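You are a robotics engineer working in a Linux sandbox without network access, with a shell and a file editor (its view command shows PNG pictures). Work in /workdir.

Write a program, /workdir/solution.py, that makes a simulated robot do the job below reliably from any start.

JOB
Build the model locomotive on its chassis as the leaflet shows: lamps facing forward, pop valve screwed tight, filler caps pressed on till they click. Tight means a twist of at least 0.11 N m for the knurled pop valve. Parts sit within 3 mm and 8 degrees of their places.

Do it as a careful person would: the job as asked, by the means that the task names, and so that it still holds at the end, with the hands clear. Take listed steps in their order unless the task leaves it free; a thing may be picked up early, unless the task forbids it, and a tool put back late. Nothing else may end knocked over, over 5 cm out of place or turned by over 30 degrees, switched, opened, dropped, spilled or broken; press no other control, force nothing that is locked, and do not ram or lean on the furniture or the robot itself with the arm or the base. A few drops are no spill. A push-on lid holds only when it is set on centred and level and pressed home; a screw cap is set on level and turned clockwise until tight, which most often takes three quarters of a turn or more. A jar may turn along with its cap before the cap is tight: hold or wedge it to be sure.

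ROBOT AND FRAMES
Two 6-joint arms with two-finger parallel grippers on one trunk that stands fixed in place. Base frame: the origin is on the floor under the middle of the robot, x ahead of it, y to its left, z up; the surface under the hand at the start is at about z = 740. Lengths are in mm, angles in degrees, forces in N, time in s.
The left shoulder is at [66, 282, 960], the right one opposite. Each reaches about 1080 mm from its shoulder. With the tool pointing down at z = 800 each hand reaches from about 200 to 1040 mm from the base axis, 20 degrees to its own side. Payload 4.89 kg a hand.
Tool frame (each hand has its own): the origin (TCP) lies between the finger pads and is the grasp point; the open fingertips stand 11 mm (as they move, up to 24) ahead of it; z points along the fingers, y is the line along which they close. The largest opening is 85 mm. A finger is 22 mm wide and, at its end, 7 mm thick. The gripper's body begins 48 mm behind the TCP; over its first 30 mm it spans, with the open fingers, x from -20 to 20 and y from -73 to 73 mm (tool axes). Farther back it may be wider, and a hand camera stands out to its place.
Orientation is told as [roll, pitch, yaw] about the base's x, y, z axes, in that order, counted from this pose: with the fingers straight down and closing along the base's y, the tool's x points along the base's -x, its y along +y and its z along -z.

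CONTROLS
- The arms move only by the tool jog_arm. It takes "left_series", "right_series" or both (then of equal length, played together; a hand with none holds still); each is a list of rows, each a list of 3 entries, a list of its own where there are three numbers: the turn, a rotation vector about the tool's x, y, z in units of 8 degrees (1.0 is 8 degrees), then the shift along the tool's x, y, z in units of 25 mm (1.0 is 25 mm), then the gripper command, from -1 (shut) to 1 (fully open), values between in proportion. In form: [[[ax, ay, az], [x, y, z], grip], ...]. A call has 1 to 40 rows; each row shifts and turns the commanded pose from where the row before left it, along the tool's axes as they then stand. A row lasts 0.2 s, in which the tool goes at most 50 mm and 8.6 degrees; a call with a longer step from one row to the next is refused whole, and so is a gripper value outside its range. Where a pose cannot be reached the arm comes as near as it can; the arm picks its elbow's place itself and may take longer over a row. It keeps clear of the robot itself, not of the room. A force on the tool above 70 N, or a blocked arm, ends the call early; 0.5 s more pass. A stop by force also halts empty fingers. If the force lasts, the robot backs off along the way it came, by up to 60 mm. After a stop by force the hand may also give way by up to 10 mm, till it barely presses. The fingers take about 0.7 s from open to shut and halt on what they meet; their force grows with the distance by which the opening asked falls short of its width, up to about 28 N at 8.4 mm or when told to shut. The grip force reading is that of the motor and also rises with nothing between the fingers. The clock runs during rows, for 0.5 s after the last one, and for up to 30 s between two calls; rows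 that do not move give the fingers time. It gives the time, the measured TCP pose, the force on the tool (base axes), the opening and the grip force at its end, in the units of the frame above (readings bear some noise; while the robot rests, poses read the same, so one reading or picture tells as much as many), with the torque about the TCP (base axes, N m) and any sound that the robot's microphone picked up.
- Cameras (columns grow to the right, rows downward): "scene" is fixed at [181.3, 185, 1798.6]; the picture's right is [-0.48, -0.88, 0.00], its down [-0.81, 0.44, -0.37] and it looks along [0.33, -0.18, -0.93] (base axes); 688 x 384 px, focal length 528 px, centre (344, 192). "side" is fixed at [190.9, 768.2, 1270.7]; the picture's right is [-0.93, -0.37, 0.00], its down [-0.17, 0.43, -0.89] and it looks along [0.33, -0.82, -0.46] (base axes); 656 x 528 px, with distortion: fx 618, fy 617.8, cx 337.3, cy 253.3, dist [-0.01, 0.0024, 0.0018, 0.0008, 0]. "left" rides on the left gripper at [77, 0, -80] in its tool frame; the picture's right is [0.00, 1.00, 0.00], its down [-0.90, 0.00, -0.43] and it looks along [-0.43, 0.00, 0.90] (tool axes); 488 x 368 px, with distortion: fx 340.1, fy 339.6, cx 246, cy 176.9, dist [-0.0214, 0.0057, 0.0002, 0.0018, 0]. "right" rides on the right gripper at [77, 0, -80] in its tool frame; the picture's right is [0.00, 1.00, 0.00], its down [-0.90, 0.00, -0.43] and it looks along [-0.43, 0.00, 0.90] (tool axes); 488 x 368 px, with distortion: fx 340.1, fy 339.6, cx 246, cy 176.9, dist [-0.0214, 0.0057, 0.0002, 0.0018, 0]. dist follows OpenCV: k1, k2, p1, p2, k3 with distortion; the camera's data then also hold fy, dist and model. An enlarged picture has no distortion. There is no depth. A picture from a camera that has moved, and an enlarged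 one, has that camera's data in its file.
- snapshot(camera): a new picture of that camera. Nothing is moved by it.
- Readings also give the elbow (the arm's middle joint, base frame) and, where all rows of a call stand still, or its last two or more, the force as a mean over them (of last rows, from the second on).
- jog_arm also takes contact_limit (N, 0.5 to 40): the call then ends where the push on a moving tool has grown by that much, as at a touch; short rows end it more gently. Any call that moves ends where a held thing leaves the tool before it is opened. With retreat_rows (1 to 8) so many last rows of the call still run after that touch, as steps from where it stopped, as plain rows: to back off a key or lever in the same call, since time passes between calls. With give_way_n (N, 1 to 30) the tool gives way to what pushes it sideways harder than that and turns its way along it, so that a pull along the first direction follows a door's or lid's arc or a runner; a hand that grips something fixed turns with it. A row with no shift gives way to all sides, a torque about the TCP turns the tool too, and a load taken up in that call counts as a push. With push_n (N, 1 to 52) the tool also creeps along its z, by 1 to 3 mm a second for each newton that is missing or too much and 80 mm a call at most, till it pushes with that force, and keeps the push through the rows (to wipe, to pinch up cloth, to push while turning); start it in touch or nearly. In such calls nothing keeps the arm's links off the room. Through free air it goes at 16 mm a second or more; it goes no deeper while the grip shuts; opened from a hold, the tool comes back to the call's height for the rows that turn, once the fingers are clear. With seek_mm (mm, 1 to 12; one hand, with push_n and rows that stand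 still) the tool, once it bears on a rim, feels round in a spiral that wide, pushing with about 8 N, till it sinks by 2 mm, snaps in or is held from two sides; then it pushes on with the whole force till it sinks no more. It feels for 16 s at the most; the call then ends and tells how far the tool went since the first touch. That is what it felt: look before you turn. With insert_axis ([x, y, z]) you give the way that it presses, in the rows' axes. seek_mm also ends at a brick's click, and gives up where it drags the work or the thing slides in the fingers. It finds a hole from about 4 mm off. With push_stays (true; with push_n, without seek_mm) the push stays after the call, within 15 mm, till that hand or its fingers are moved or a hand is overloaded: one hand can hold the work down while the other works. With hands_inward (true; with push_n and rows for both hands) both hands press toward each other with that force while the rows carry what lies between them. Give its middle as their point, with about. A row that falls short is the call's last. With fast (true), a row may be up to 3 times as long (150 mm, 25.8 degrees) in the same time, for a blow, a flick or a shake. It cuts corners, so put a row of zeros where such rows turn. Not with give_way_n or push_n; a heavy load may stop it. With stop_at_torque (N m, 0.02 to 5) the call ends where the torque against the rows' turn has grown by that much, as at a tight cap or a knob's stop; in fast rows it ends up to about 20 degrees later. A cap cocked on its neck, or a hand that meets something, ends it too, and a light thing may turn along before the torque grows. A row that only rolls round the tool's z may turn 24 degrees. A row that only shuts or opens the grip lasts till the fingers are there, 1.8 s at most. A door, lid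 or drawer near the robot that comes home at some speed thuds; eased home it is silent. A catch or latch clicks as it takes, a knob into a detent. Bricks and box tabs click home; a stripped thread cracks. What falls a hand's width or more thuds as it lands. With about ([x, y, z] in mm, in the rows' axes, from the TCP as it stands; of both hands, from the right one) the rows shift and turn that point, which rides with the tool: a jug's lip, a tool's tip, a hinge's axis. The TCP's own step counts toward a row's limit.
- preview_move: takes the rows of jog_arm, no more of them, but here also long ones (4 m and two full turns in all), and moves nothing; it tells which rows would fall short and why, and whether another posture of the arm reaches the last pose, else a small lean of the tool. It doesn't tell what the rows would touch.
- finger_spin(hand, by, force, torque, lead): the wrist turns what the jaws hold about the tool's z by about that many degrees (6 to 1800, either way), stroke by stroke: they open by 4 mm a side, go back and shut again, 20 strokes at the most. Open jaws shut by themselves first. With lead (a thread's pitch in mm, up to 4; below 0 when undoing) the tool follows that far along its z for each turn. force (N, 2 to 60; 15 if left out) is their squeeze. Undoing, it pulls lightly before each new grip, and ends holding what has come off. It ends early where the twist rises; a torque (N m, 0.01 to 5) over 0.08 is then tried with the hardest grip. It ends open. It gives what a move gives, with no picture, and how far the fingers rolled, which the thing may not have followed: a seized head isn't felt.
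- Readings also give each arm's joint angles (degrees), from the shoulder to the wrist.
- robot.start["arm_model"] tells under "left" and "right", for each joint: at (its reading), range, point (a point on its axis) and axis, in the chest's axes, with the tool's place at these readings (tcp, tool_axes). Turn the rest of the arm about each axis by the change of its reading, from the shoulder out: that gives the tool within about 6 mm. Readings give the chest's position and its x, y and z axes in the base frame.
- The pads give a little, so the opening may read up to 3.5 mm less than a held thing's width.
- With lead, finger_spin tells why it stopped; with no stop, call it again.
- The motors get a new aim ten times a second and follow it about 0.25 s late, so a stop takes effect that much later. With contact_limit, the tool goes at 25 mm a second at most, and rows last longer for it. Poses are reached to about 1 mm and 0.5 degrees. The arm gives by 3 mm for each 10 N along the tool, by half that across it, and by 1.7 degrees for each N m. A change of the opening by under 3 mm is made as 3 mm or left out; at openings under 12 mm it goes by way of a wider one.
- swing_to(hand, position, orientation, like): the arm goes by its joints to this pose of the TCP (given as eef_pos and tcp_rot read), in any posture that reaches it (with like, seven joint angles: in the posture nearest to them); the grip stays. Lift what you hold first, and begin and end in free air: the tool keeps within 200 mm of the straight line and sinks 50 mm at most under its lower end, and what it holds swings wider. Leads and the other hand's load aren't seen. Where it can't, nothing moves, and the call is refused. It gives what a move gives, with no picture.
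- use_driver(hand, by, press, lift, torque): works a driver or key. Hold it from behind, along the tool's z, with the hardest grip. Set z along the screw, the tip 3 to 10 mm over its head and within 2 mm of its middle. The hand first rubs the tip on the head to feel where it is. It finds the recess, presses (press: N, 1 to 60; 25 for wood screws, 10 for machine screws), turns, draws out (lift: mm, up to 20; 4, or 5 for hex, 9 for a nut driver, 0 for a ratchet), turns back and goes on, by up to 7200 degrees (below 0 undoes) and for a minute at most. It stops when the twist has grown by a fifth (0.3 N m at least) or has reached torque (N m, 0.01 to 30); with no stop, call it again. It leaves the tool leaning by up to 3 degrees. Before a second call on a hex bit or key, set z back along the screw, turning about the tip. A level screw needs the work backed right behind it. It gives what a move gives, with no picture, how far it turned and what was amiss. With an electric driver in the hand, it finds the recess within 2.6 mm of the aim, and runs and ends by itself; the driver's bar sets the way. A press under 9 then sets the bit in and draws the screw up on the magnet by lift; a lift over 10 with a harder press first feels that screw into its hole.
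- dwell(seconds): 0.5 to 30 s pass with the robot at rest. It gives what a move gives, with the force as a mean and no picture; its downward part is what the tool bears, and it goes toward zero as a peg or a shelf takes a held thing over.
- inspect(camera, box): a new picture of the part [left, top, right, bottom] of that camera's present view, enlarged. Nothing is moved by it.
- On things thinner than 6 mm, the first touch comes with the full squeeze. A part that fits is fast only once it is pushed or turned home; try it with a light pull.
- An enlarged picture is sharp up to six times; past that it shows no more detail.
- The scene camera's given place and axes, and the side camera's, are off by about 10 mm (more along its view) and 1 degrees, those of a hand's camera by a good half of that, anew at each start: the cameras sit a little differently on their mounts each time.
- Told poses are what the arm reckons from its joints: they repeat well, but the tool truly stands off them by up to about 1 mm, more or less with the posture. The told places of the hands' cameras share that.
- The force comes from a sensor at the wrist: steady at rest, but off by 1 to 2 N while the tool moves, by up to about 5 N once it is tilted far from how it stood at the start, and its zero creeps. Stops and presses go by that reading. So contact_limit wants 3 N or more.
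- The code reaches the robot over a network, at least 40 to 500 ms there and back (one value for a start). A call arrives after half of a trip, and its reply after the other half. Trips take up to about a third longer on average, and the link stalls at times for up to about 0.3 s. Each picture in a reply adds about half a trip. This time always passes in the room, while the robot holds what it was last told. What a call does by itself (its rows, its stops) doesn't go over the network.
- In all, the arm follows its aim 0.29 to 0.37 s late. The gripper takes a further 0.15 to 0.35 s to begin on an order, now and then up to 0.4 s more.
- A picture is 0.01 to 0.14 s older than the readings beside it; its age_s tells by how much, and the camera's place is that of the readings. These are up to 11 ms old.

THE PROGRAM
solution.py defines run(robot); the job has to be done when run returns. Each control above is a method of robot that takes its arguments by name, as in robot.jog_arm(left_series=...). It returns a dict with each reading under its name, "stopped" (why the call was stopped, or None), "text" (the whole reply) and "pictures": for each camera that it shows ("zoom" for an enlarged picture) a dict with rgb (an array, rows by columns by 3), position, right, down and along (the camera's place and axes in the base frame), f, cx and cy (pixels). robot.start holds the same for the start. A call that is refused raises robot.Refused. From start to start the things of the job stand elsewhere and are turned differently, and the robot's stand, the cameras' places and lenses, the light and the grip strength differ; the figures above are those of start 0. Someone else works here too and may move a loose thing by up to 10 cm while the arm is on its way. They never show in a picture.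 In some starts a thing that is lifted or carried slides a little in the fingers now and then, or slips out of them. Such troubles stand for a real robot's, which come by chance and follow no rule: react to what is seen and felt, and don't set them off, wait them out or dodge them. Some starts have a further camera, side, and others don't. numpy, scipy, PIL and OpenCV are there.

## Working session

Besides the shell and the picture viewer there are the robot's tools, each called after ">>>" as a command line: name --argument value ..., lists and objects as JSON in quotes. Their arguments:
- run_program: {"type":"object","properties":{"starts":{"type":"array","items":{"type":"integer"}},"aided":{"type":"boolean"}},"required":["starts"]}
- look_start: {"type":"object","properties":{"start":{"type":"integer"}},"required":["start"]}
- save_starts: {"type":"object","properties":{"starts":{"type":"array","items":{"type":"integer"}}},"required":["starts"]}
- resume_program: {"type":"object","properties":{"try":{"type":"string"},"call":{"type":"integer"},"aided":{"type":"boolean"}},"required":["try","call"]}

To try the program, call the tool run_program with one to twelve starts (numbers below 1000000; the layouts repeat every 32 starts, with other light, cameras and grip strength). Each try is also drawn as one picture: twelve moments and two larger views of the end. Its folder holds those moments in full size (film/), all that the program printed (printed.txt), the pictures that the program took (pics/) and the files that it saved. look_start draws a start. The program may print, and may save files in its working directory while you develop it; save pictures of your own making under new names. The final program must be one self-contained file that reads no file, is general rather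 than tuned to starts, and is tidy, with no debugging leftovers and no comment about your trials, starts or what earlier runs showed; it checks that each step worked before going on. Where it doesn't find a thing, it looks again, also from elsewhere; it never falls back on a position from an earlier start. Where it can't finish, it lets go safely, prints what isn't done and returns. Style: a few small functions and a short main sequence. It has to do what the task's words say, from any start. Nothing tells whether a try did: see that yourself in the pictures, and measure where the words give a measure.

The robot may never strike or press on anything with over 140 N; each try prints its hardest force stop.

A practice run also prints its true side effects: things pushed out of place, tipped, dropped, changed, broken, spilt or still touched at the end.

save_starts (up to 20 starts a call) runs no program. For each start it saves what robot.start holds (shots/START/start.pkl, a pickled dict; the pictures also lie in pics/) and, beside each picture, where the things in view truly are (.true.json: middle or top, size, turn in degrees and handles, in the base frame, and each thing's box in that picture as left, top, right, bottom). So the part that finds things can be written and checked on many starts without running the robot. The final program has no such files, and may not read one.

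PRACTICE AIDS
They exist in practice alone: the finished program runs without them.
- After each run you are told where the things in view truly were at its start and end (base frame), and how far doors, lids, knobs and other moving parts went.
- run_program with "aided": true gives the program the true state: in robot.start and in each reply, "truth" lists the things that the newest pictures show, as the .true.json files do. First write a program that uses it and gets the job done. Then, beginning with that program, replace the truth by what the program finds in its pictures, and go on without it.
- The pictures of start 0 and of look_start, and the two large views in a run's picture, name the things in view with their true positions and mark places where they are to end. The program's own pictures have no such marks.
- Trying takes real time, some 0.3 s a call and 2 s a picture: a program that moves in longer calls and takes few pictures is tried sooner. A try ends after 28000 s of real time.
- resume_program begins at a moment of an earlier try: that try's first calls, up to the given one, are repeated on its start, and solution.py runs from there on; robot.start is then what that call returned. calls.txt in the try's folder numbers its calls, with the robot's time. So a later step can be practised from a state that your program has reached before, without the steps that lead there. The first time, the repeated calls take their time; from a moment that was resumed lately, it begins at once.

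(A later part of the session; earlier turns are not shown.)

```bash
cd /workdir; ls; wc -l src/*.py; cat src/80_gripping.py
```

```text
L
__pycache__
build.py
core.py
dev.py
devhooks.py
e1.py
e2.py
ed.py
exp1.py
exp2.py
exp3.py
lab.py
m2.py
m3.py
m4.py
m5.py
m_ch.py
mock.py
mont.py
o1.txt
o2.txt
pics
runs
scene.py
shots
solution.py
src
src_ctx3
src_ctx4
start0
t1.py
t10.py
t11.py
t12.py
t13.py
t14.py
t15.py
t16.py
t17.py
t18.py
t19.py
t2.py
t20.py
t21.py
t22.py
t23.py
t24.py
t25.py
t3.py
t4.py
t5.py
t6.py
t7.py
t8.py
t9.py
tri.py
truth.py
v
vf.py
vw.py
    8 src/00_head.py
  219 src/10_geometry.py
  113 src/20_things.py
   91 src/25_kit.py
  115 src/30_vision.py
  202 src/35_colours.py
   89 src/40_kinematics.py
  111 src/50_hand.py
  194 src/60_moving.py
  126 src/70_looking.py
  164 src/72_finding.py
  217 src/80_gripping.py
  148 src/85_handling.py
  195 src/90_building.py
 1992 total
# ---------------------------------------------------------------- choosing grips

FINGER_GAP = 3.0            # room at each side of a part between the opened fingers
LEAST_ROOM = 0.7


@dataclass
class Grips:
    tools: np.ndarray       # poses in the part's frame
    widths: np.ndarray
    holds: np.ndarray       # costs for how badly each holds
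    levers: np.ndarray      # the part's weight twists it out of the fingers where this, taken level, reaches 1

    def __getitem__(self, picks):
        return Grips(*(column[picks] for column in vars(self).values()))

    def strains(self, places):
        """For each grip and each pose of the part, costs for the tool's lean and the twist in the fingers."""
        ups = np.einsum("ni,gij->gnj", places[:, 2, :3], self.tools[:, :3, :3])
        leans, twists = angle_between(ups, -Z), np.linalg.norm(np.cross(self.levers[:, None], ups), axis=2)
        return np.where((leans < 95) & (twists < 1), (leans / 55) ** 2 + 4 * twists ** 2, np.inf)


def pinch_grips(kind, axis, spans, frame, axes):
    """The columns of the grips for one pinch and one orientation of the tool."""
    low, high = np.array(spans, float).T
    width, middle = (high - low) @ axis, (high + low) / 2
    patch = grid(*[[middle[k]] if axis[k] else spaced(*spans[k], max(0.5, (high - low)[k] / 30)) for k in range(3)])
    x, _, z = ((patch - middle) @ axes).T
    aside, tip = grid((x.max() + 7) * np.linspace(-1, 1, 9),
                      z.min() + np.array([2.5, 4, 5.5, 7, 9, 11, 13.5, 16, 19, 23, 28, 34])).T
    bites = np.minimum(10.5 - np.abs(x - aside[:, None]), tip[:, None] - z) * (tip[:, None] - z < 37)
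    shares = (bites > 0.3) / np.maximum((bites > 0.3).sum(1, keepdims=True), 1)
    means = shares @ patch
    spreads = np.sqrt(np.maximum(shares @ np.sum(patch ** 2, 1) - np.sum(means ** 2, 1), 0))
    levers = apply(inverse(frame), kind.balance) - means
    costs = (3 / (spreads + 1) + (4 + kind.weight) / (np.maximum(bites.max(1), 0) + 0.5) + np.abs(shares @ x - aside) / 20
             + np.linalg.norm(levers[:, :2], axis=1) / 50)
    wide = (apply(inverse(frame), kind.cloud) - middle) @ axes
    wide = wide[np.abs(np.abs(wide[:, 1]) - width / 2 - 9.5) < 9]
    blocked = ((np.abs(wide[:, 0] - aside[:, None]) < 11) & (wide[:, 2] < tip[:, None])).any(1)
    good = (costs < 3.2) & ~blocked
    tools = frame @ poses(middle + np.c_[aside, 0 * tip, tip - tip_reach(width)] @ axes.T, [axes] * len(tip))
    levers = levers @ axes * (kind.weight / 30 / (spreads + 1))[:, None]
    return tools[good], np.full(good.sum(), width), costs[good], levers[good]


@lru_cache(maxsize=None)
def grips_for(kind):
    found = []
    for axis, spans, frame in kind.pinches:
        angles = [0] if axis is Z and len(kind.twins) == ROUND else range(0, 360, 15)
        for angle, sign in grid(angles, (1, -1) if axis is Z or len(kind.twins) == 1 else (1,)):
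            z = turn(axis, angle) @ (X if axis is Z else Z)
            found.append(pinch_grips(kind, axis, spans, frame, np.c_[np.cross(sign * axis, z), sign * axis, z]))
    return Grips(*map(np.concatenate, zip(*found)))


@dataclass
class Plan:
    hand: Hand
    grip: np.ndarray        # the tool in the part's frame
    width: float
    start: np.ndarray       # the part where it is taken
    end: np.ndarray         # the part where it is let go
    way: np.ndarray         # the direction that it comes from to get there
    cost: float


def opened(width):
    return min(width + 2 * FINGER_GAP, OPEN)


def tightness(gap):
    return np.where(gap > LEAST_ROOM, 1.6 / np.clip(gap, LEAST_ROOM, 4) - 0.4, np.inf)


def first_costs(hand, grips, places, things):
    """For each grip and place: costs for the posture and for repeating a failure, and for crowded fingertips."""
    costs = grips.strains(places)
    tight, (g, n) = np.full(costs.shape, np.inf), np.nonzero(np.isfinite(costs))
    tools = places[n] @ grips.tools[g]
    margins = joints_for(hand.side, tools)[1]
    beyond = np.maximum(tools[:, 1, 3] * MIRROR[hand.side][1], 0)
    repeats = sum(np.exp(-np.sum(((tools - tried)[:, :3] / [0.6, 0.6, 0.6, 25]) ** 2, (1, 2))) for tried in hand.tried)
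    costs[g, n] += 1.5 / np.maximum(margins, 1.5) + beyond / 300 + 0.7 * repeats
    g, n, tools, least = (column[margins > 1.5] for column in (g, n, tools, np.full(len(g), 4.0)))
    for x, sign, out in grid((-11, 11), (-1, 1), (0, FINGER_GAP + 7.5)) if len(g) else ():
        corners = np.c_[x + 0 * least, sign * (grips.widths[g] / 2 + out), tip_reach(grips.widths[g]), 1 + 0 * least]
        least = np.minimum(least, gaps(pose(), np.einsum("nij,nj->ni", tools, corners) * [1, 1, 1, 0], things, 4.0))
    tight[g, n] = tightness(least)
    return costs, tight


def working_room(side, tool, width, direction, things):
    """The least room that the hand has while its fingers work at this pose, and on its way there."""
    least = 4.0
    for way, opening in ((0, opened(width)), (0, width), (10, opened(width)), (25, opened(width)), (50, opened(width))):
        if least > LEAST_ROOM:
            least = hand_room(side, shifted(tool, way * direction), opening, things, least)
    return least


def plan_grip(bench, hand, part, grips, ends, way):
    """The best of the grips that takes the part as it lies and lets it go at one of the end poses, or None.

    Costs start out as hopeful guesses, which are put right one by one for whichever grip is in the lead."""
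    things, places = bench.things(part), [level(part) @ part.shape.twins, np.array(ends)]
    for place in places:
        costs, tight = first_costs(hand, grips, place[:ROUND], things) if place is places[0] else (grips.strains(place), 0)
        grips = grips[np.isfinite(costs + tight).any(1)]
    costs, tight = zip(*[first_costs(hand, grips, place, things) for place in places])
    checked, doubts = [np.zeros(cost.shape, bool) for cost in costs], [np.zeros(cost.shape) for cost in costs]
    best, holds, fitting = [(cost + more).min(1) for cost, more in zip(costs, tight)], grips.holds.copy(), set()
    for _ in range(1500):
        totals = holds + best[0] + best[1]
        if np.isinf(totals).all():
            break
        g = totals.argmin()
        grip, width = grips.tools[g], grips.widths[g]
        picks = [(costs[k][g] + tight[k][g] + doubts[k][g]).argmin() for k in (0, 1)]
        unchecked = [k for k in (0, 1) if not checked[k][g, picks[k]]]
        if unchecked:
            k = unchecked[0]
            pick, tool = picks[k], places[k][picks[k]] @ grip
            least = working_room(hand.side, tool, width, way if k else -tool[:3, 2], things)
            alike = (np.abs(grips.tools - grip)[:, :3, :3].max((1, 2)) < 1e-6) & (grips.widths == width)
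            doubts[k][alike & ~checked[k][:, pick], pick] += 0.15 * min(tightness(least) - tight[k][g, pick], 2.0)
            tight[k][g, pick], doubts[k][g, pick], checked[k][g, pick] = tightness(least), 0, True
            tight[k][alike & (np.linalg.norm((grips.tools - grip)[:, :3, 3], axis=1) < -least), pick] = np.inf
            best[k][alike] = (costs[k][alike] + tight[k][alike] + doubts[k][alike]).min(1)
        elif room(grip, hand_balls(round(width) + 2), [Thing(part.shape, pose())]) > 0.3:
            return Plan(hand, grip, width, places[0][picks[0]], places[1][picks[1]], way, totals[g])
        else:
            holds[g] = np.inf
    return None


def level(part):
    """The part's pose; a round part's is rolled about its axis until its y is level."""
    if len(part.shape.twins) < ROUND:
        return part.pose
    z = part.pose[:3, 2]
    y = unit(np.cross(Z, z) + 1e-6 * Y)
    return pose(part.pose[:3, 3], np.c_[np.cross(y, z), y, z])


def best_plan(bench, part, ends, way, for_screwing=False):
    grips = grips_for(part.shape)
    if for_screwing:
        grips = grips[(np.linalg.norm(grips.tools[:, :2, 2:], axis=(1, 2)) < 0.01) & (grips.widths == grips.widths[0])]
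    plans = [plan_grip(bench, hand, part, grips, ends, way) for hand in bench.hands]
    return min(filter(None, plans), key=lambda plan: plan.cost + 0.3 * is_parked(plan.hand), default=None)


# ---------------------------------------------------------------- turning parts over

def grounded(kind, T):
    return shifted(T, -apply(T, kind.hull)[:, 2].min() * Z)


def ground_costs(kind, T):
    """For each grip, the cost of holding the part at this pose over bare level ground."""
    grips, places = grips_for(kind), T @ kind.twins
    costs = grips.strains(places)
    for width in np.unique(grips.widths):
        spans, these = np.array(hand_boxes(width) + hand_boxes(opened(width))), grips.widths == width
        ups = np.einsum("ni,gij->gnj", places[:, 2], grips.tools[these])
        lows = ups[..., :3] @ spans.mean(2).T - np.abs(ups[..., :3]) @ np.ptp(spans, axis=2).T / 2
        costs[these] += tightness(ups[..., 3] + lows.min(2))
    return costs.min(1)


def releases(kind, rest):
    """Poses, at most a little raised or tilted, from which a part drops into this rest, each with a cost for the drop."""
    found = [(shifted(rest, drop * Z), drop / 5) for drop in (0, 3, 6)]
    for axis in (Y, -Y) if len(kind.twins) == ROUND else (Y, -Y, X, -X):
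        tilted = [grounded(kind, pose(O, turn(axis, angle)) @ rest) for angle in range(0, 90, 10)]
        heights = np.array([apply(T, kind.balance)[2] for T in tilted])
        found += [(tilted[k], 0.8 + (heights[k] - heights[0]) / 20) for k in (2, 4, 6) if all(np.diff(heights[:k + 3]) > 0)]
    return found


@lru_cache(maxsize=None)
def ways_to_set_down(kind):
    """For each rest its releases, with each grip's cost for letting go there and getting the part ready from then on."""
    holds, up = grips_for(kind).holds, X if kind in (DOOR, BUFFER) else Z
    ways = [[(T, drop + ground_costs(kind, T)) for T, drop in releases(kind, rest)] for rest in kind.rests]
    left = np.where(kind.rests[:, 2, :3] @ up == np.max(kind.rests[:, 2, :3] @ up), 0, 30.0)
    for _ in range(3):
        onward = np.min([costs + left[k] for k, each in enumerate(ways) for _, costs in each], axis=0)
        left = np.minimum(left, [np.min(1 + holds + each[0][1] + onward) for each in ways])
    return [[(T, costs + left[k]) for T, costs in each] for k, each in enumerate(ways)]


def free_spot(bench, part):
    """A place on the mat with room all round, handy to the part and to the robot."""
    spots = apply(bench.frame, grid(range(-320, 321, 20), range(-150, 61, 15), [MAT_TOP]))
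    standing = [thing for thing in bench.things(part) if apply(thing.pose, thing.shape.hull)[:, 2].max() > spots[0, 2] + 1]
    clear = np.min([gaps(pose(height * Z), np.c_[spots, np.zeros(len(spots))], standing, 200.0) for height in (5, 50)], 0)
    far = np.linalg.norm(spots - part.centre, axis=1) / 2 + np.abs(np.linalg.norm(spots[:, :2], axis=1) - 500)
    return spots[np.argmin(far / 300 - np.minimum(clear - part.shape.radius, 70) / 20)]


def plan_setting_down(bench, part):
    """The move to a free spot that leaves the least to be done before the part can go on, or None."""
    kind, spot = part.shape, free_spot(bench, part)
    taking, options = grips_for(kind).holds + ground_costs(kind, grounded(kind, level(part))), []
    for ways in ways_to_set_down(kind):
        options += sorted([(np.min(taking + costs), T) for T, costs in ways], key=lambda option: option[0])[:3]
    for total, T in sorted(options, key=lambda option: option[0]):
        ends = [pose(spot, turn(Z, yaw)) @ T @ twin for yaw in range(0, 360, 20) for twin in kind.twins[::-(-len(kind.twins) // 2)]]
        plan = total < np.inf and best_plan(bench, part, ends, Z)
        LOG("  setting down", kind.name, total, T[2].round(2), plan and plan.cost)
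        if plan:
            return plan
    return None
```

```bash
cd /workdir; cat src/00_head.py src/10_geometry.py src/20_things.py src/25_kit.py
```

```text
from dataclasses import dataclass, field
from functools import lru_cache

import cv2
import numpy as np
from scipy.optimize import least_squares
from scipy.spatial import ConvexHull, cKDTree
from scipy.spatial.transform import Rotation
# ---------------------------------------------------------------- poses

X, Y, Z = np.eye(3)
DOWN = np.diag([-1.0, 1.0, -1.0])       # tool axes with the fingers straight down


def unit(v):
    v = np.asarray(v, float)
    return v / np.maximum(np.linalg.norm(v, axis=-1, keepdims=True), 1e-12)


def turn(axis, degrees):
    return cv2.Rodrigues(unit(axis) * np.radians(degrees))[0]


def turn_vector(rotation):
    """Rotation vector in degrees."""
    return Rotation.from_matrix(rotation[:3, :3]).as_rotvec(degrees=True)


def pose(position=(0, 0, 0), rotation=np.eye(3)):
    T = np.eye(4)
    T[:3, :3], T[:3, 3] = rotation, position
    return T


def poses(positions, rotations):
    T = np.tile(np.eye(4), (len(rotations), 1, 1))
    T[:, :3, :3], T[:, :3, 3] = rotations, positions
    return T


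def inverse(T):
    return pose(-T[:3, :3].T @ T[:3, 3], T[:3, :3].T)


def apply(T, points):
    return np.asarray(points, float) @ T[:3, :3].T + T[:3, 3]


def shifted(T, offset):
    return pose(T[:3, 3] + offset, T[:3, :3])


def advanced(T, way):
    """T moved along its own z."""
    return shifted(T, way * T[:3, 2])


def nudged(T, step, pivot):
    """T shifted by step[:3] (mm) and turned by step[3:] (degrees) about a point."""
    R = cv2.Rodrigues(np.radians(step[3:6]))[0]
    return pose(pivot + step[:3] - R @ pivot, R) @ T


def angle_between(a, b):
    return np.degrees(np.arccos(np.clip(np.sum(unit(a) * unit(b), -1), -1, 1)))


def aligning(a, b):
    """The least rotation that takes direction a to direction b."""
    axis = np.cross(a, b)
    if np.linalg.norm(axis) < 1e-9:
        axis = np.cross(a, X if abs(unit(a)[0]) < 0.9 else Y)
    return turn(axis, angle_between(a, b))


def spaced(low, high, step, least=1):
    """Middles of equal intervals of about the given length."""
    count = max(least, int(abs(high - low) / step + 0.37))
    return low + (np.arange(count) + 0.5) * (high - low) / count


def grid(*values):
    return np.stack(np.meshgrid(*values, indexing="ij"), -1).reshape(-1, len(values))


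# ---------------------------------------------------------------- shapes

@dataclass
class Piece:
    """A convex solid, or a mere marking if it has no planes."""
    edges: np.ndarray                   # point, tangent
    planes: np.ndarray = None           # normal, offset
    skin: np.ndarray = None             # point, normal
    colour: int = 0
    cone: np.ndarray = None             # both ends of the axis, both radii


def line(a, b, step=2.0):
    a, b = np.array(a, float), np.array(b, float)
    points = a + np.outer(spaced(0, 1, step / np.linalg.norm(b - a), 2), b - a)
    return np.hstack([points, np.tile(unit(b - a), (len(points), 1))])


def spokes(axis, count):
    angles = (np.arange(count) + 0.5) * 2 * np.pi / count
    u = np.roll(axis, 1)
    return np.outer(np.cos(angles), u) + np.outer(np.sin(angles), np.cross(axis, u))


def ring(centre, axis, radius):
    out = spokes(axis, max(10, int(radius * 3.1)))
    return [Piece(np.hstack([centre + radius * out, np.cross(axis, out)]))]


def box(colour, *spans):
    low, high = np.array(spans, float).T
    edges, skin = [], [np.c_[grid(*spans), unit(grid(*[(-1, 1)] * 3))]]
    step = max(2.5, (high - low).max() / 60)
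    for k in range(3):
        for a in grid(*[spans[i] if i != k else [low[k]] for i in range(3)]):
            edges.append(line(a, a + (high - low) * np.eye(3)[k]))
        for side, sign in ((low, -1), (high, 1)):
            face = grid(*[spaced(*spans[i], step) if i != k else [side[k]] for i in range(3)])
            skin.append(np.hstack([face, np.tile(sign * np.eye(3)[k], (len(face), 1))]))
    planes = np.vstack([np.c_[np.eye(3), high], np.c_[-np.eye(3), -low]])
    return [Piece(np.vstack(edges), planes, np.vstack(skin), colour)]


def turned(colour, origin, axis, *profile, smooth=False):
    """A solid of revolution; the profile lists (way along the axis, radius)."""
    pieces = []
    for (s0, r0), (s1, r1) in zip(profile, profile[1:]):
        if s0 == s1:
            continue
        a, b = origin + s0 * axis, origin + s1 * axis
        slope = (r0 - r1) / (s1 - s0)
        out = spokes(axis, 16)
        normals = unit(out + slope * axis)
        planes = np.vstack([np.c_[normals, np.sum(normals * (a + 0.98 * r0 * out), 1)],
                            np.r_[axis, axis @ b], np.r_[-axis, -axis @ a]])
        skin = []
        for t in spaced(0, 1, 2.5 / np.hypot(s1 - s0, r1 - r0)):
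            r = r0 + t * (r1 - r0)
            out = spokes(axis, max(6, int(r * 2.51)))
            skin.append(np.c_[a + t * (b - a) + r * out, unit(out + slope * axis)])
        for end, radius, sign in ((a, r0, -1), (b, r1, 1)):
            for r in spaced(0, radius, 2.5):
                out = spokes(axis, max(3, int(r * 2.51)))
                skin.append(np.c_[end + r * out, np.tile(sign * axis, (len(out), 1))])
        rims = [ring(a, axis, r0)[0].edges, ring(b, axis, r1)[0].edges]
        edges = np.zeros((0, 6)) if smooth else np.vstack(rims)
        pieces.append(Piece(edges, planes, np.vstack(skin), colour, np.r_[a, b, r0, r1]))
    return pieces


class Shape:
    """A rigid thing put together from pieces, in its own frame."""

    def __init__(self, pieces):
        solids = [p for p in pieces if p.planes is not None]
        self.planes = np.vstack([p.planes for p in solids])
        self.first_plane = np.cumsum([0] + [len(p.planes) for p in solids])[:-1]
        self.colours = np.array([p.colour for p in solids])
        self.cones = [p.cone for p in solids if p.cone is not None]
        edges = np.vstack([p.edges for p in pieces])
        edges = edges[np.sort(np.unique(edges.round(5), axis=0, return_index=True)[1])]
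        self.edges = edges[self.distance(edges[:, :3]) > -0.1]
        skin = np.vstack([np.c_[p.skin, np.full(len(p.skin), p.colour)] for p in solids])
        self.skin = skin[self.distance(skin[:, :3] + 0.3 * skin[:, 3:6]) > 0]
        self.cloud = np.vstack([self.skin[:, :3], self.edges[:, :3]])
        self.centre, self.half = (self.cloud.min(0) + self.cloud.max(0)) / 2, np.ptp(self.cloud, axis=0) / 2
        self.radius = np.linalg.norm(self.cloud - self.centre, axis=1).max()
        self.hull = self.cloud[ConvexHull(self.cloud).vertices]

    def distance(self, points):
        """Distance from the surface, never too large; negative inside."""
        return np.min([(planes[:, :3] @ points.T - planes[:, 3:]).max(0)
                       for planes in np.split(self.planes, self.first_plane[1:])], axis=0)

    def depths(self, eye, rays):
        """How far each ray runs from the eye before it enters each of the solids."""
        rate = rays @ self.planes[:, :3].T
        rate[np.abs(rate) < 1e-9] = 1e-9
        reach = (self.planes[:, 3] - 0.03 - self.planes[:, :3] @ eye) / rate
        enter = np.maximum.reduceat(np.where(rate < 0, reach, 0), self.first_plane, axis=1)
        leave = np.minimum.reduceat(np.where(rate > 0, reach, 1e9), self.first_plane, axis=1)
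        return np.where(enter < leave, enter, np.inf)

    def outline(self, eye):
        """Points and tangents of all edges, the rounded contours among them, as seen from the eye."""
        found = [self.edges]
        for cone in self.cones:
            a, b, (r0, r1) = cone[:3], cone[3:6], cone[6:]
            length = np.linalg.norm(b - a)
            axis = (b - a) / length
            along = (eye - a) @ axis
            across = eye - a - along * axis
            cos = (r0 + (r1 - r0) * along / length) / max(np.linalg.norm(across), 1e-6)
            if abs(cos) < 1:
                u = unit(across)
                for sign in (-1, 1):
                    out = cos * u + sign * np.sqrt(1 - cos ** 2) * np.cross(axis, u)
                    found.append(line(a + r0 * out, b + r1 * out, 1.5))
        return np.vstack(found)


@dataclass(eq=False)
class Thing:
    shape: Shape
    pose: np.ndarray

    @property
    def centre(self):
        return apply(self.pose, self.shape.centre)

    def distance(self, points):
        return self.shape.distance(apply(inverse(self.pose), points))

    def hits(self, eye, rays):
        """The depth at which each ray meets the thing, and the colour there."""
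        depths, colours = np.full(len(rays), np.inf), np.zeros(len(rays), int)
        offset = self.centre - eye
        near = offset @ offset - np.maximum(rays @ offset, 0) ** 2 < self.shape.radius ** 2
        if near.any():
            each = self.shape.depths(apply(inverse(self.pose), eye), rays[near] @ self.pose[:3, :3])
            depths[near], colours[near] = each.min(1), self.shape.colours[each.argmin(1)]
        return depths, colours
# ---------------------------------------------------------------- the kit
# The locomotive's frame: origin on the deck between the side tanks, x forward, z up.

GREEN, RED, BRASS, COPPER, WHITE, BLACK, SLATE, STEEL, WOOD, MAT, MOTLEY = range(11)
O = np.zeros(3)
MAT_TOP, TABLE_TOP = -72.0, -81.0
MAT_SPANS = (-358, 358), (-191, 98)
TABLE_SPANS = (-548, 548), (-229, 314)


def at(x=0.0, y=0.0, z=0.0):
    return np.array([x, y, z], float)


def stub(colour, origin, foot, top, radius):
    return turned(colour, origin, Z, (foot, radius), (top - 1, radius), (top, radius - 1))


def chassis_pieces():
    pegs = [(91, 0), (71, 0), (42, 0), (-32, 0), (-83, 0)]
    pegs += [(x, side * y) for side in (-1, 1) for x, y in ((32, 39), (-32, 39), (-60, 36), (-111, 26))]
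    pieces = box(BLACK, (-123.9, 102.1), (-52.9, 52.9), (-3.5, 0)) + box(RED, (102.1, 121.9), (-52.9, 52.9), (-25.7, 0))
    for x, y in pegs:
        pieces += turned(STEEL, at(x, y), Z, (0, 2.4), (7, 2.4), (8, 1.9), smooth=True) + ring(at(x, y, 8), Z, 1.9)
    for side in (-1, 1):
        pieces += box(STEEL, (108.3, 113.7), (side * 41 - 2.7, side * 41 + 2.7), (0, 8.8))
        pieces += ring(at(122, side * 32, -13.6), X, 4.1)
    return pieces


def tank_pieces():
    return box(GREEN, (-47.8, 47.8), (-11.8, 11.8), (0, 29.8)) + stub(BRASS, O, 29.8, 36, 4.5)


def boiler_pieces():
    ends = [-54.8, -51.5, -48.5, -6.5, -3.5, 48.5, 51.5, 54.8]
    pieces = box(BLACK, (-47.8, 47.8), (-12.4, 12.4), (0, 11.5))
    for k, (a, b) in enumerate(zip(ends, ends[1:])):
        pieces += turned(BRASS if k % 2 else GREEN, at(z=34), X, (a, 23.9), (b, 23.9))
    return (pieces + turned(GREEN, at(22), Z, (50, 13.8), (58.8, 13.8)) + stub(COPPER, at(22), 58.8, 72, 6.9)
            + turned(BRASS, at(-27), Z, (52, 8.8), (58.9, 8.8)) + stub(BRASS, at(-27), 58.9, 68, 4))


def smokebox_pieces():
    return (turned(BLACK, at(z=34), X, (-19.8, 27), (-2, 27), (19.8, 27)) + ring(at(20, 0, 34), X, 10)
            + box(BLACK, (-17.9, 17.9), (-14.8, 14.8), (0, 8.8))
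            + turned(BLACK, O, Z, (54, 11.7), (61.7, 11.7)) + stub(COPPER, O, 61.7, 74, 5.4))


def chimney_pieces():
    return (turned(BLACK, O, Z, (0, 12), (4.5, 9.1), (36, 8.5)) + turned(BLACK, O, Z, (45, 5.9), (46.1, 5.9))
            + turned(COPPER, O, Z, (36, 8.5), (41, 11.5), (46, 9.5)))


def dome_pieces():
    crown = [(17 + 14 * np.sin(a), 14 * np.cos(a)) for a in np.radians([0, 15, 30, 45, 60, 75, 88])]
    return turned(BRASS, O, Z, (0, 14), (14, 14)) + turned(BRASS, O, Z, (14, 14), *crown, smooth=True)


def valve_pieces():
    return (turned(BRASS, O, Z, (0, 9.9), (10.7, 9.9)) + ring(O, Z, 4.2) + ring(at(z=27.8), Z, 7.1)
            + turned(BRASS, O, Z, (10.7, 6.1), (14.6, 4.3), (22.2, 4.5), (27.8, 7.1), smooth=True))


def door_pieces():
    return (turned(BRASS, O, Z, (-20, 8.5), (-19, 9.5), (0, 9.5)) + turned(SLATE, O, Z, (0, 23.9), (4.1, 23.9))
            + turned(SLATE, O, Z, (4.1, 23.9), (7.2, 15), (8.6, 6.5), smooth=True)
            + turned(STEEL, O, Z, (8.6, 6.5), (18.7, 6.5)))


def gas_pieces():
    return turned(RED, O, Z, (0, 11), (9, 11), (36, 11), (39, 9)) + turned(BRASS, O, Z, (39, 3.5), (45, 3.5))


def cab_pieces(depth, height, middle):
    pieces = (box(GREEN, (-depth, depth), (-48.9, 48.9), (0, height))
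              + box(GREEN, (middle - 1.4, middle + 1.4), (-48.9, 48.9), (height, 84))
              + box(GREEN, (middle - 3.8, middle + 3.8), (-48.9, 48.9), (84, 89.8)) + stub(STEEL, at(middle), 89.8, 97, 2.5))
    for face, y, radius in grid([-1.5, 1.5], [-30.3, 30.3], [9.2, 11.1]):
        pieces += ring(at(middle + face, y, 66), X, radius)
    return pieces


def roof_pieces():
    pieces = box(SLATE, (-33.8, 33.8), (-52.2, 52.2), (0, 3.6)) + box(SLATE, (-10.8, 10.8), (-14.8, 14.8), (3.6, 15.9))
    for side in (-1, 1):
        pieces += ring(at(22 * side, 0, 3.7), Z, 3.7)
    return pieces


def buffer_pieces():
    return (turned(STEEL, O, Z, (-17.1, 3), (-16.1, 3.9), (0, 3.9)) + turned(RED, O, Z, (0, 6.9), (14, 6.9))
            + turned(STEEL, O, Z, (14, 10.9), (16.6, 10.9)))


def lamp_pieces():
    return (box(WHITE, (-7.9, 7.9), (-7.9, 7.9), (0, 19.9)) + turned(WHITE, O, Z, (19.9, 3.8), (24, 3.8))
            + turned(BRASS, at(z=11), X, (7.9, 5.9), (9.4, 5.9), (10.1, 5.1)))


def cap_pieces():
    return turned(BRASS, O, Z, (0, 8), (6, 8), (10.5, 8), (13, 5.1)) + ring(O, Z, 4.8)


def surroundings():
    """What stands fixed round the chassis, in the locomotive's frame."""
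    blocks = [(WOOD, (205.5, 227.5), (-66.5, -34.5), (MAT_TOP, -28)), (WOOD, (173, 193), (-177.5, -97.5), (MAT_TOP, -40)),
              (WOOD, (281.5, 333.5), (-141, -134), (MAT_TOP, -64)), (WOOD, (281.5, 333.5), (-87, -80), (MAT_TOP, -64)),
              (MOTLEY, (-141, 141), (-57, 57), (MAT_TOP, -58)), (MOTLEY, (-124, 102), (-52, 52), (-58, -3.5)),
              (MOTLEY, (-141, -124), (-53, 53), (-25, -0.5)), (MAT, *MAT_SPANS, (TABLE_TOP, MAT_TOP)),
              (WOOD, *TABLE_SPANS, (-120, TABLE_TOP)), (MOTLEY, (-1200, 1200), (316, 400), (-120, 900))]
    leaflet = Thing(Shape(box(MOTLEY, (-214, 214), (-1, 180), (0, 319))), pose(at(0, 121, TABLE_TOP + 2), turn(X, -32.6)))
    return [Thing(Shape(box(*block)), pose()) for block in blocks] + [leaflet]
class Kind(Shape):
    """A kind of part. It goes on along its own -z by `depth`, and looks the same `turns` times round that axis.

    The last `proud` millimetres take pressing or screwing. A badge is the round mark that tells the part's front:
    points within it, points beside it, and weights that bring the difference of their tones to about 1."""

    def __init__(self, name, pieces, turns, depth, pinches, proud=0.0, badge=None):
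        super().__init__(pieces)
        self.name, self.depth, self.pinches, self.proud, self.badge = name, depth, pinches, proud, badge
        self.twins = np.array([pose(O, turn(Z, 360 * k / turns)) for k in range(turns)])
        points = grid(*[spaced(middle - half, middle + half, half / 14) for middle, half in zip(self.centre, self.half)])
        inside = self.distance(points) < 0
        self.balance, self.weight = points[inside].mean(0), inside.mean() * np.prod(2 * self.half) * 2.5e-5
        self.rests = self.resting_poses()

    def resting_poses(self):
        """The ways that the part can lie on level ground, with its centre over the origin."""
        def heights(ups):
            return ((self.balance - self.hull) @ ups.T).max(0)

        ups, found = -ConvexHull(self.hull).equations[:, :3], []
        if len(self.twins) == ROUND:
            ups = np.c_[np.hypot(ups[:, 0], ups[:, 1]), 0 * ups[:, 1], ups[:, 2]]
        for up in ups[np.argsort(heights(ups))]:
            if all(angle_between(self.twins[:, :3, :3] @ up, rest[2, :3]).min() > 25 for rest in found):
                R = aligning(up, Z)
                if heights(unit(Z + 0.2 * spokes(Z, 12)) @ R).min() > heights(up) - 0.06:
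                    found.append(pose(-(R @ self.centre) * [1, 1, 0] - (self.hull @ up).min() * Z, R))
        return np.array(found)


def pinch(axis, *spans, frame=pose()):
    """A way to grip: the axis that the fingers close along and the spans of the faces that they meet, in some frame."""
    return axis, spans, frame


def across(radius, low, high):
    return pinch(Y, (0, 0), (-radius, radius), (low, high))


def endwise(radius, low, high):
    return pinch(Z, (-radius, radius), (-radius, radius), (low, high))


ROUND = 24
CHASSIS = Shape(chassis_pieces())
TANK = Kind("side tank", tank_pieces(), 2, 8,
            [pinch(Y, (-36, 36), (-11.8, 11.8), (0, 29.8)), pinch(Z, (8, 47), (-11.8, 11.8), (0, 29.8)),
             pinch(X, (-4.5, 4.5), (0, 0), (30, 35))])
CAP = Kind("filler cap", cap_pieces(), ROUND, 6, [across(8, 0, 10.5), endwise(4, 0, 13)], proud=2.0)
BOILER = Kind("boiler", boiler_pieces(), 1, 8,
              [pinch(X, (-31, 28.9), (0, 0), (59, 67)),
               *[pinch(Y, (-50, 50), (-23.9, 23.9), (0, 0), frame=pose(34 * Z, turn(X, roll))) for roll in range(-60, 61, 20)]])
SMOKEBOX = Kind("smokebox", smokebox_pieces(), 1, 8,
                [pinch(Y, (-19.8, 19.8), (-27, 27), (34, 34)), pinch(X, (-19.8, 19.8), (-18, 18), (16, 54))],
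                badge=(at(19.8, 0, 34) + 6 * spokes(X, 12), at(19.8, 0, 34) + 15 * spokes(X, 12), at(-1, -1, -1)))
CHIMNEY = Kind("chimney", chimney_pieces(), ROUND, 12, [across(8.8, 5, 36), across(11.5, 40, 42), endwise(7, 0, 46)])
DOME = Kind("dome", dome_pieces(), ROUND, 13, [across(14, 0, 17), endwise(2, 0, 31)])
VALVE = Kind("pop valve", valve_pieces(), ROUND, 9, [across(9.9, 0, 10.7), across(7.1, 26.3, 27.8), endwise(5, 0, 27.8)],
             proud=4.5)
DOOR = Kind("smokebox door", door_pieces(), ROUND, 20,
            [across(6.5, 8.6, 18.7), across(23.9, 0, 4.1), across(9.5, -19, 0), endwise(4.5, -20, 18.7)])
GAS = Kind("gas tank", gas_pieces(), ROUND, 8, [across(11, 0, 36), endwise(2.5, 0, 45)])
BUNKER = Kind("coal bunker", cab_pieces(10.7, 35, 7.2), 1, 8,
              [pinch(X, (3.4, 11), (-45, 45), (84, 89.8)), pinch(X, (-10.7, 10.7), (-48, 48), (0, 35)),
               pinch(Z, (-10.7, 5.8), (-36, 36), (0, 35)), pinch(Y, (7.2, 7.2), (-2.5, 2.5), (90, 96))])
FRONT = Kind("cab front", cab_pieces(7.8, 9, 0), 2, 8,
             [pinch(X, (-3.8, 3.8), (-45, 45), (84, 89.8)), pinch(X, (-1.4, 1.4), (-48, 48), (12, 52)),
              pinch(Z, (1.4, 7.8), (-36, 36), (0, 9)), across(2.5, 90, 96)])
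ROOF = Kind("cab roof", roof_pieces(), 2, 7,
            [pinch(X, (-10.8, 10.8), (-14.8, 14.8), (3.6, 16)), pinch(Y, (-10.8, 10.8), (-14.8, 14.8), (3.6, 16)),
             pinch(X, (-33.8, 33.8), (-50, 50), (0, 3.6))])
BUFFER = Kind("buffer", buffer_pieces(), ROUND, 17, [across(6.9, 0, 14), across(10.9, 14, 16.6), endwise(2, -17.1, 16.6)])
LAMP = Kind("lamp", lamp_pieces(), 1, 9,
            [pinch(Y, (-7.9, 7.9), (-7.9, 7.9), (0, 19.9)), pinch(X, (-7.9, 10), (-4.5, 4.5), (6, 16)), endwise(3, 0, 24)],
            badge=(at(10.1, 0, 11) + 2.5 * spokes(X, 12), grid([7.9], (-6, 6), (2, 3, 4, 17, 18)), at(5, 0, -5)))


@dataclass(eq=False)
class Step:
    """A part and its place in the locomotive's frame."""
    kind: Kind
    place: np.ndarray


def leaflet_steps():
    places = [(TANK, 0, 39, 0.6), (TANK, 0, -39, 0.6), (CAP, 0, 39, 30.6), (CAP, 0, -39, 30.6), (BOILER, 5, 0, 0.6),
              (SMOKEBOX, 81, 0, 0.6), (CHIMNEY, 81, 0, 62.4), (DOME, 27, 0, 59.7), (VALVE, -22, 0, 59.7),
              (DOOR, 101, 0, 34.3), (GAS, -83, 0, 0.6), (BUNKER, -111, 0, 0.6), (FRONT, -60, 0, 0.6), (ROOF, -82, 0, 90.6),
              (BUFFER, 122, 32, -13.8), (BUFFER, 122, -32, -13.8), (LAMP, 111, 41, 0.6), (LAMP, 111, -41, 0.6)]
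    return [Step(kind, pose(position, turn(Y, 90 * (kind in (DOOR, BUFFER))))) for kind, *position in places]
```

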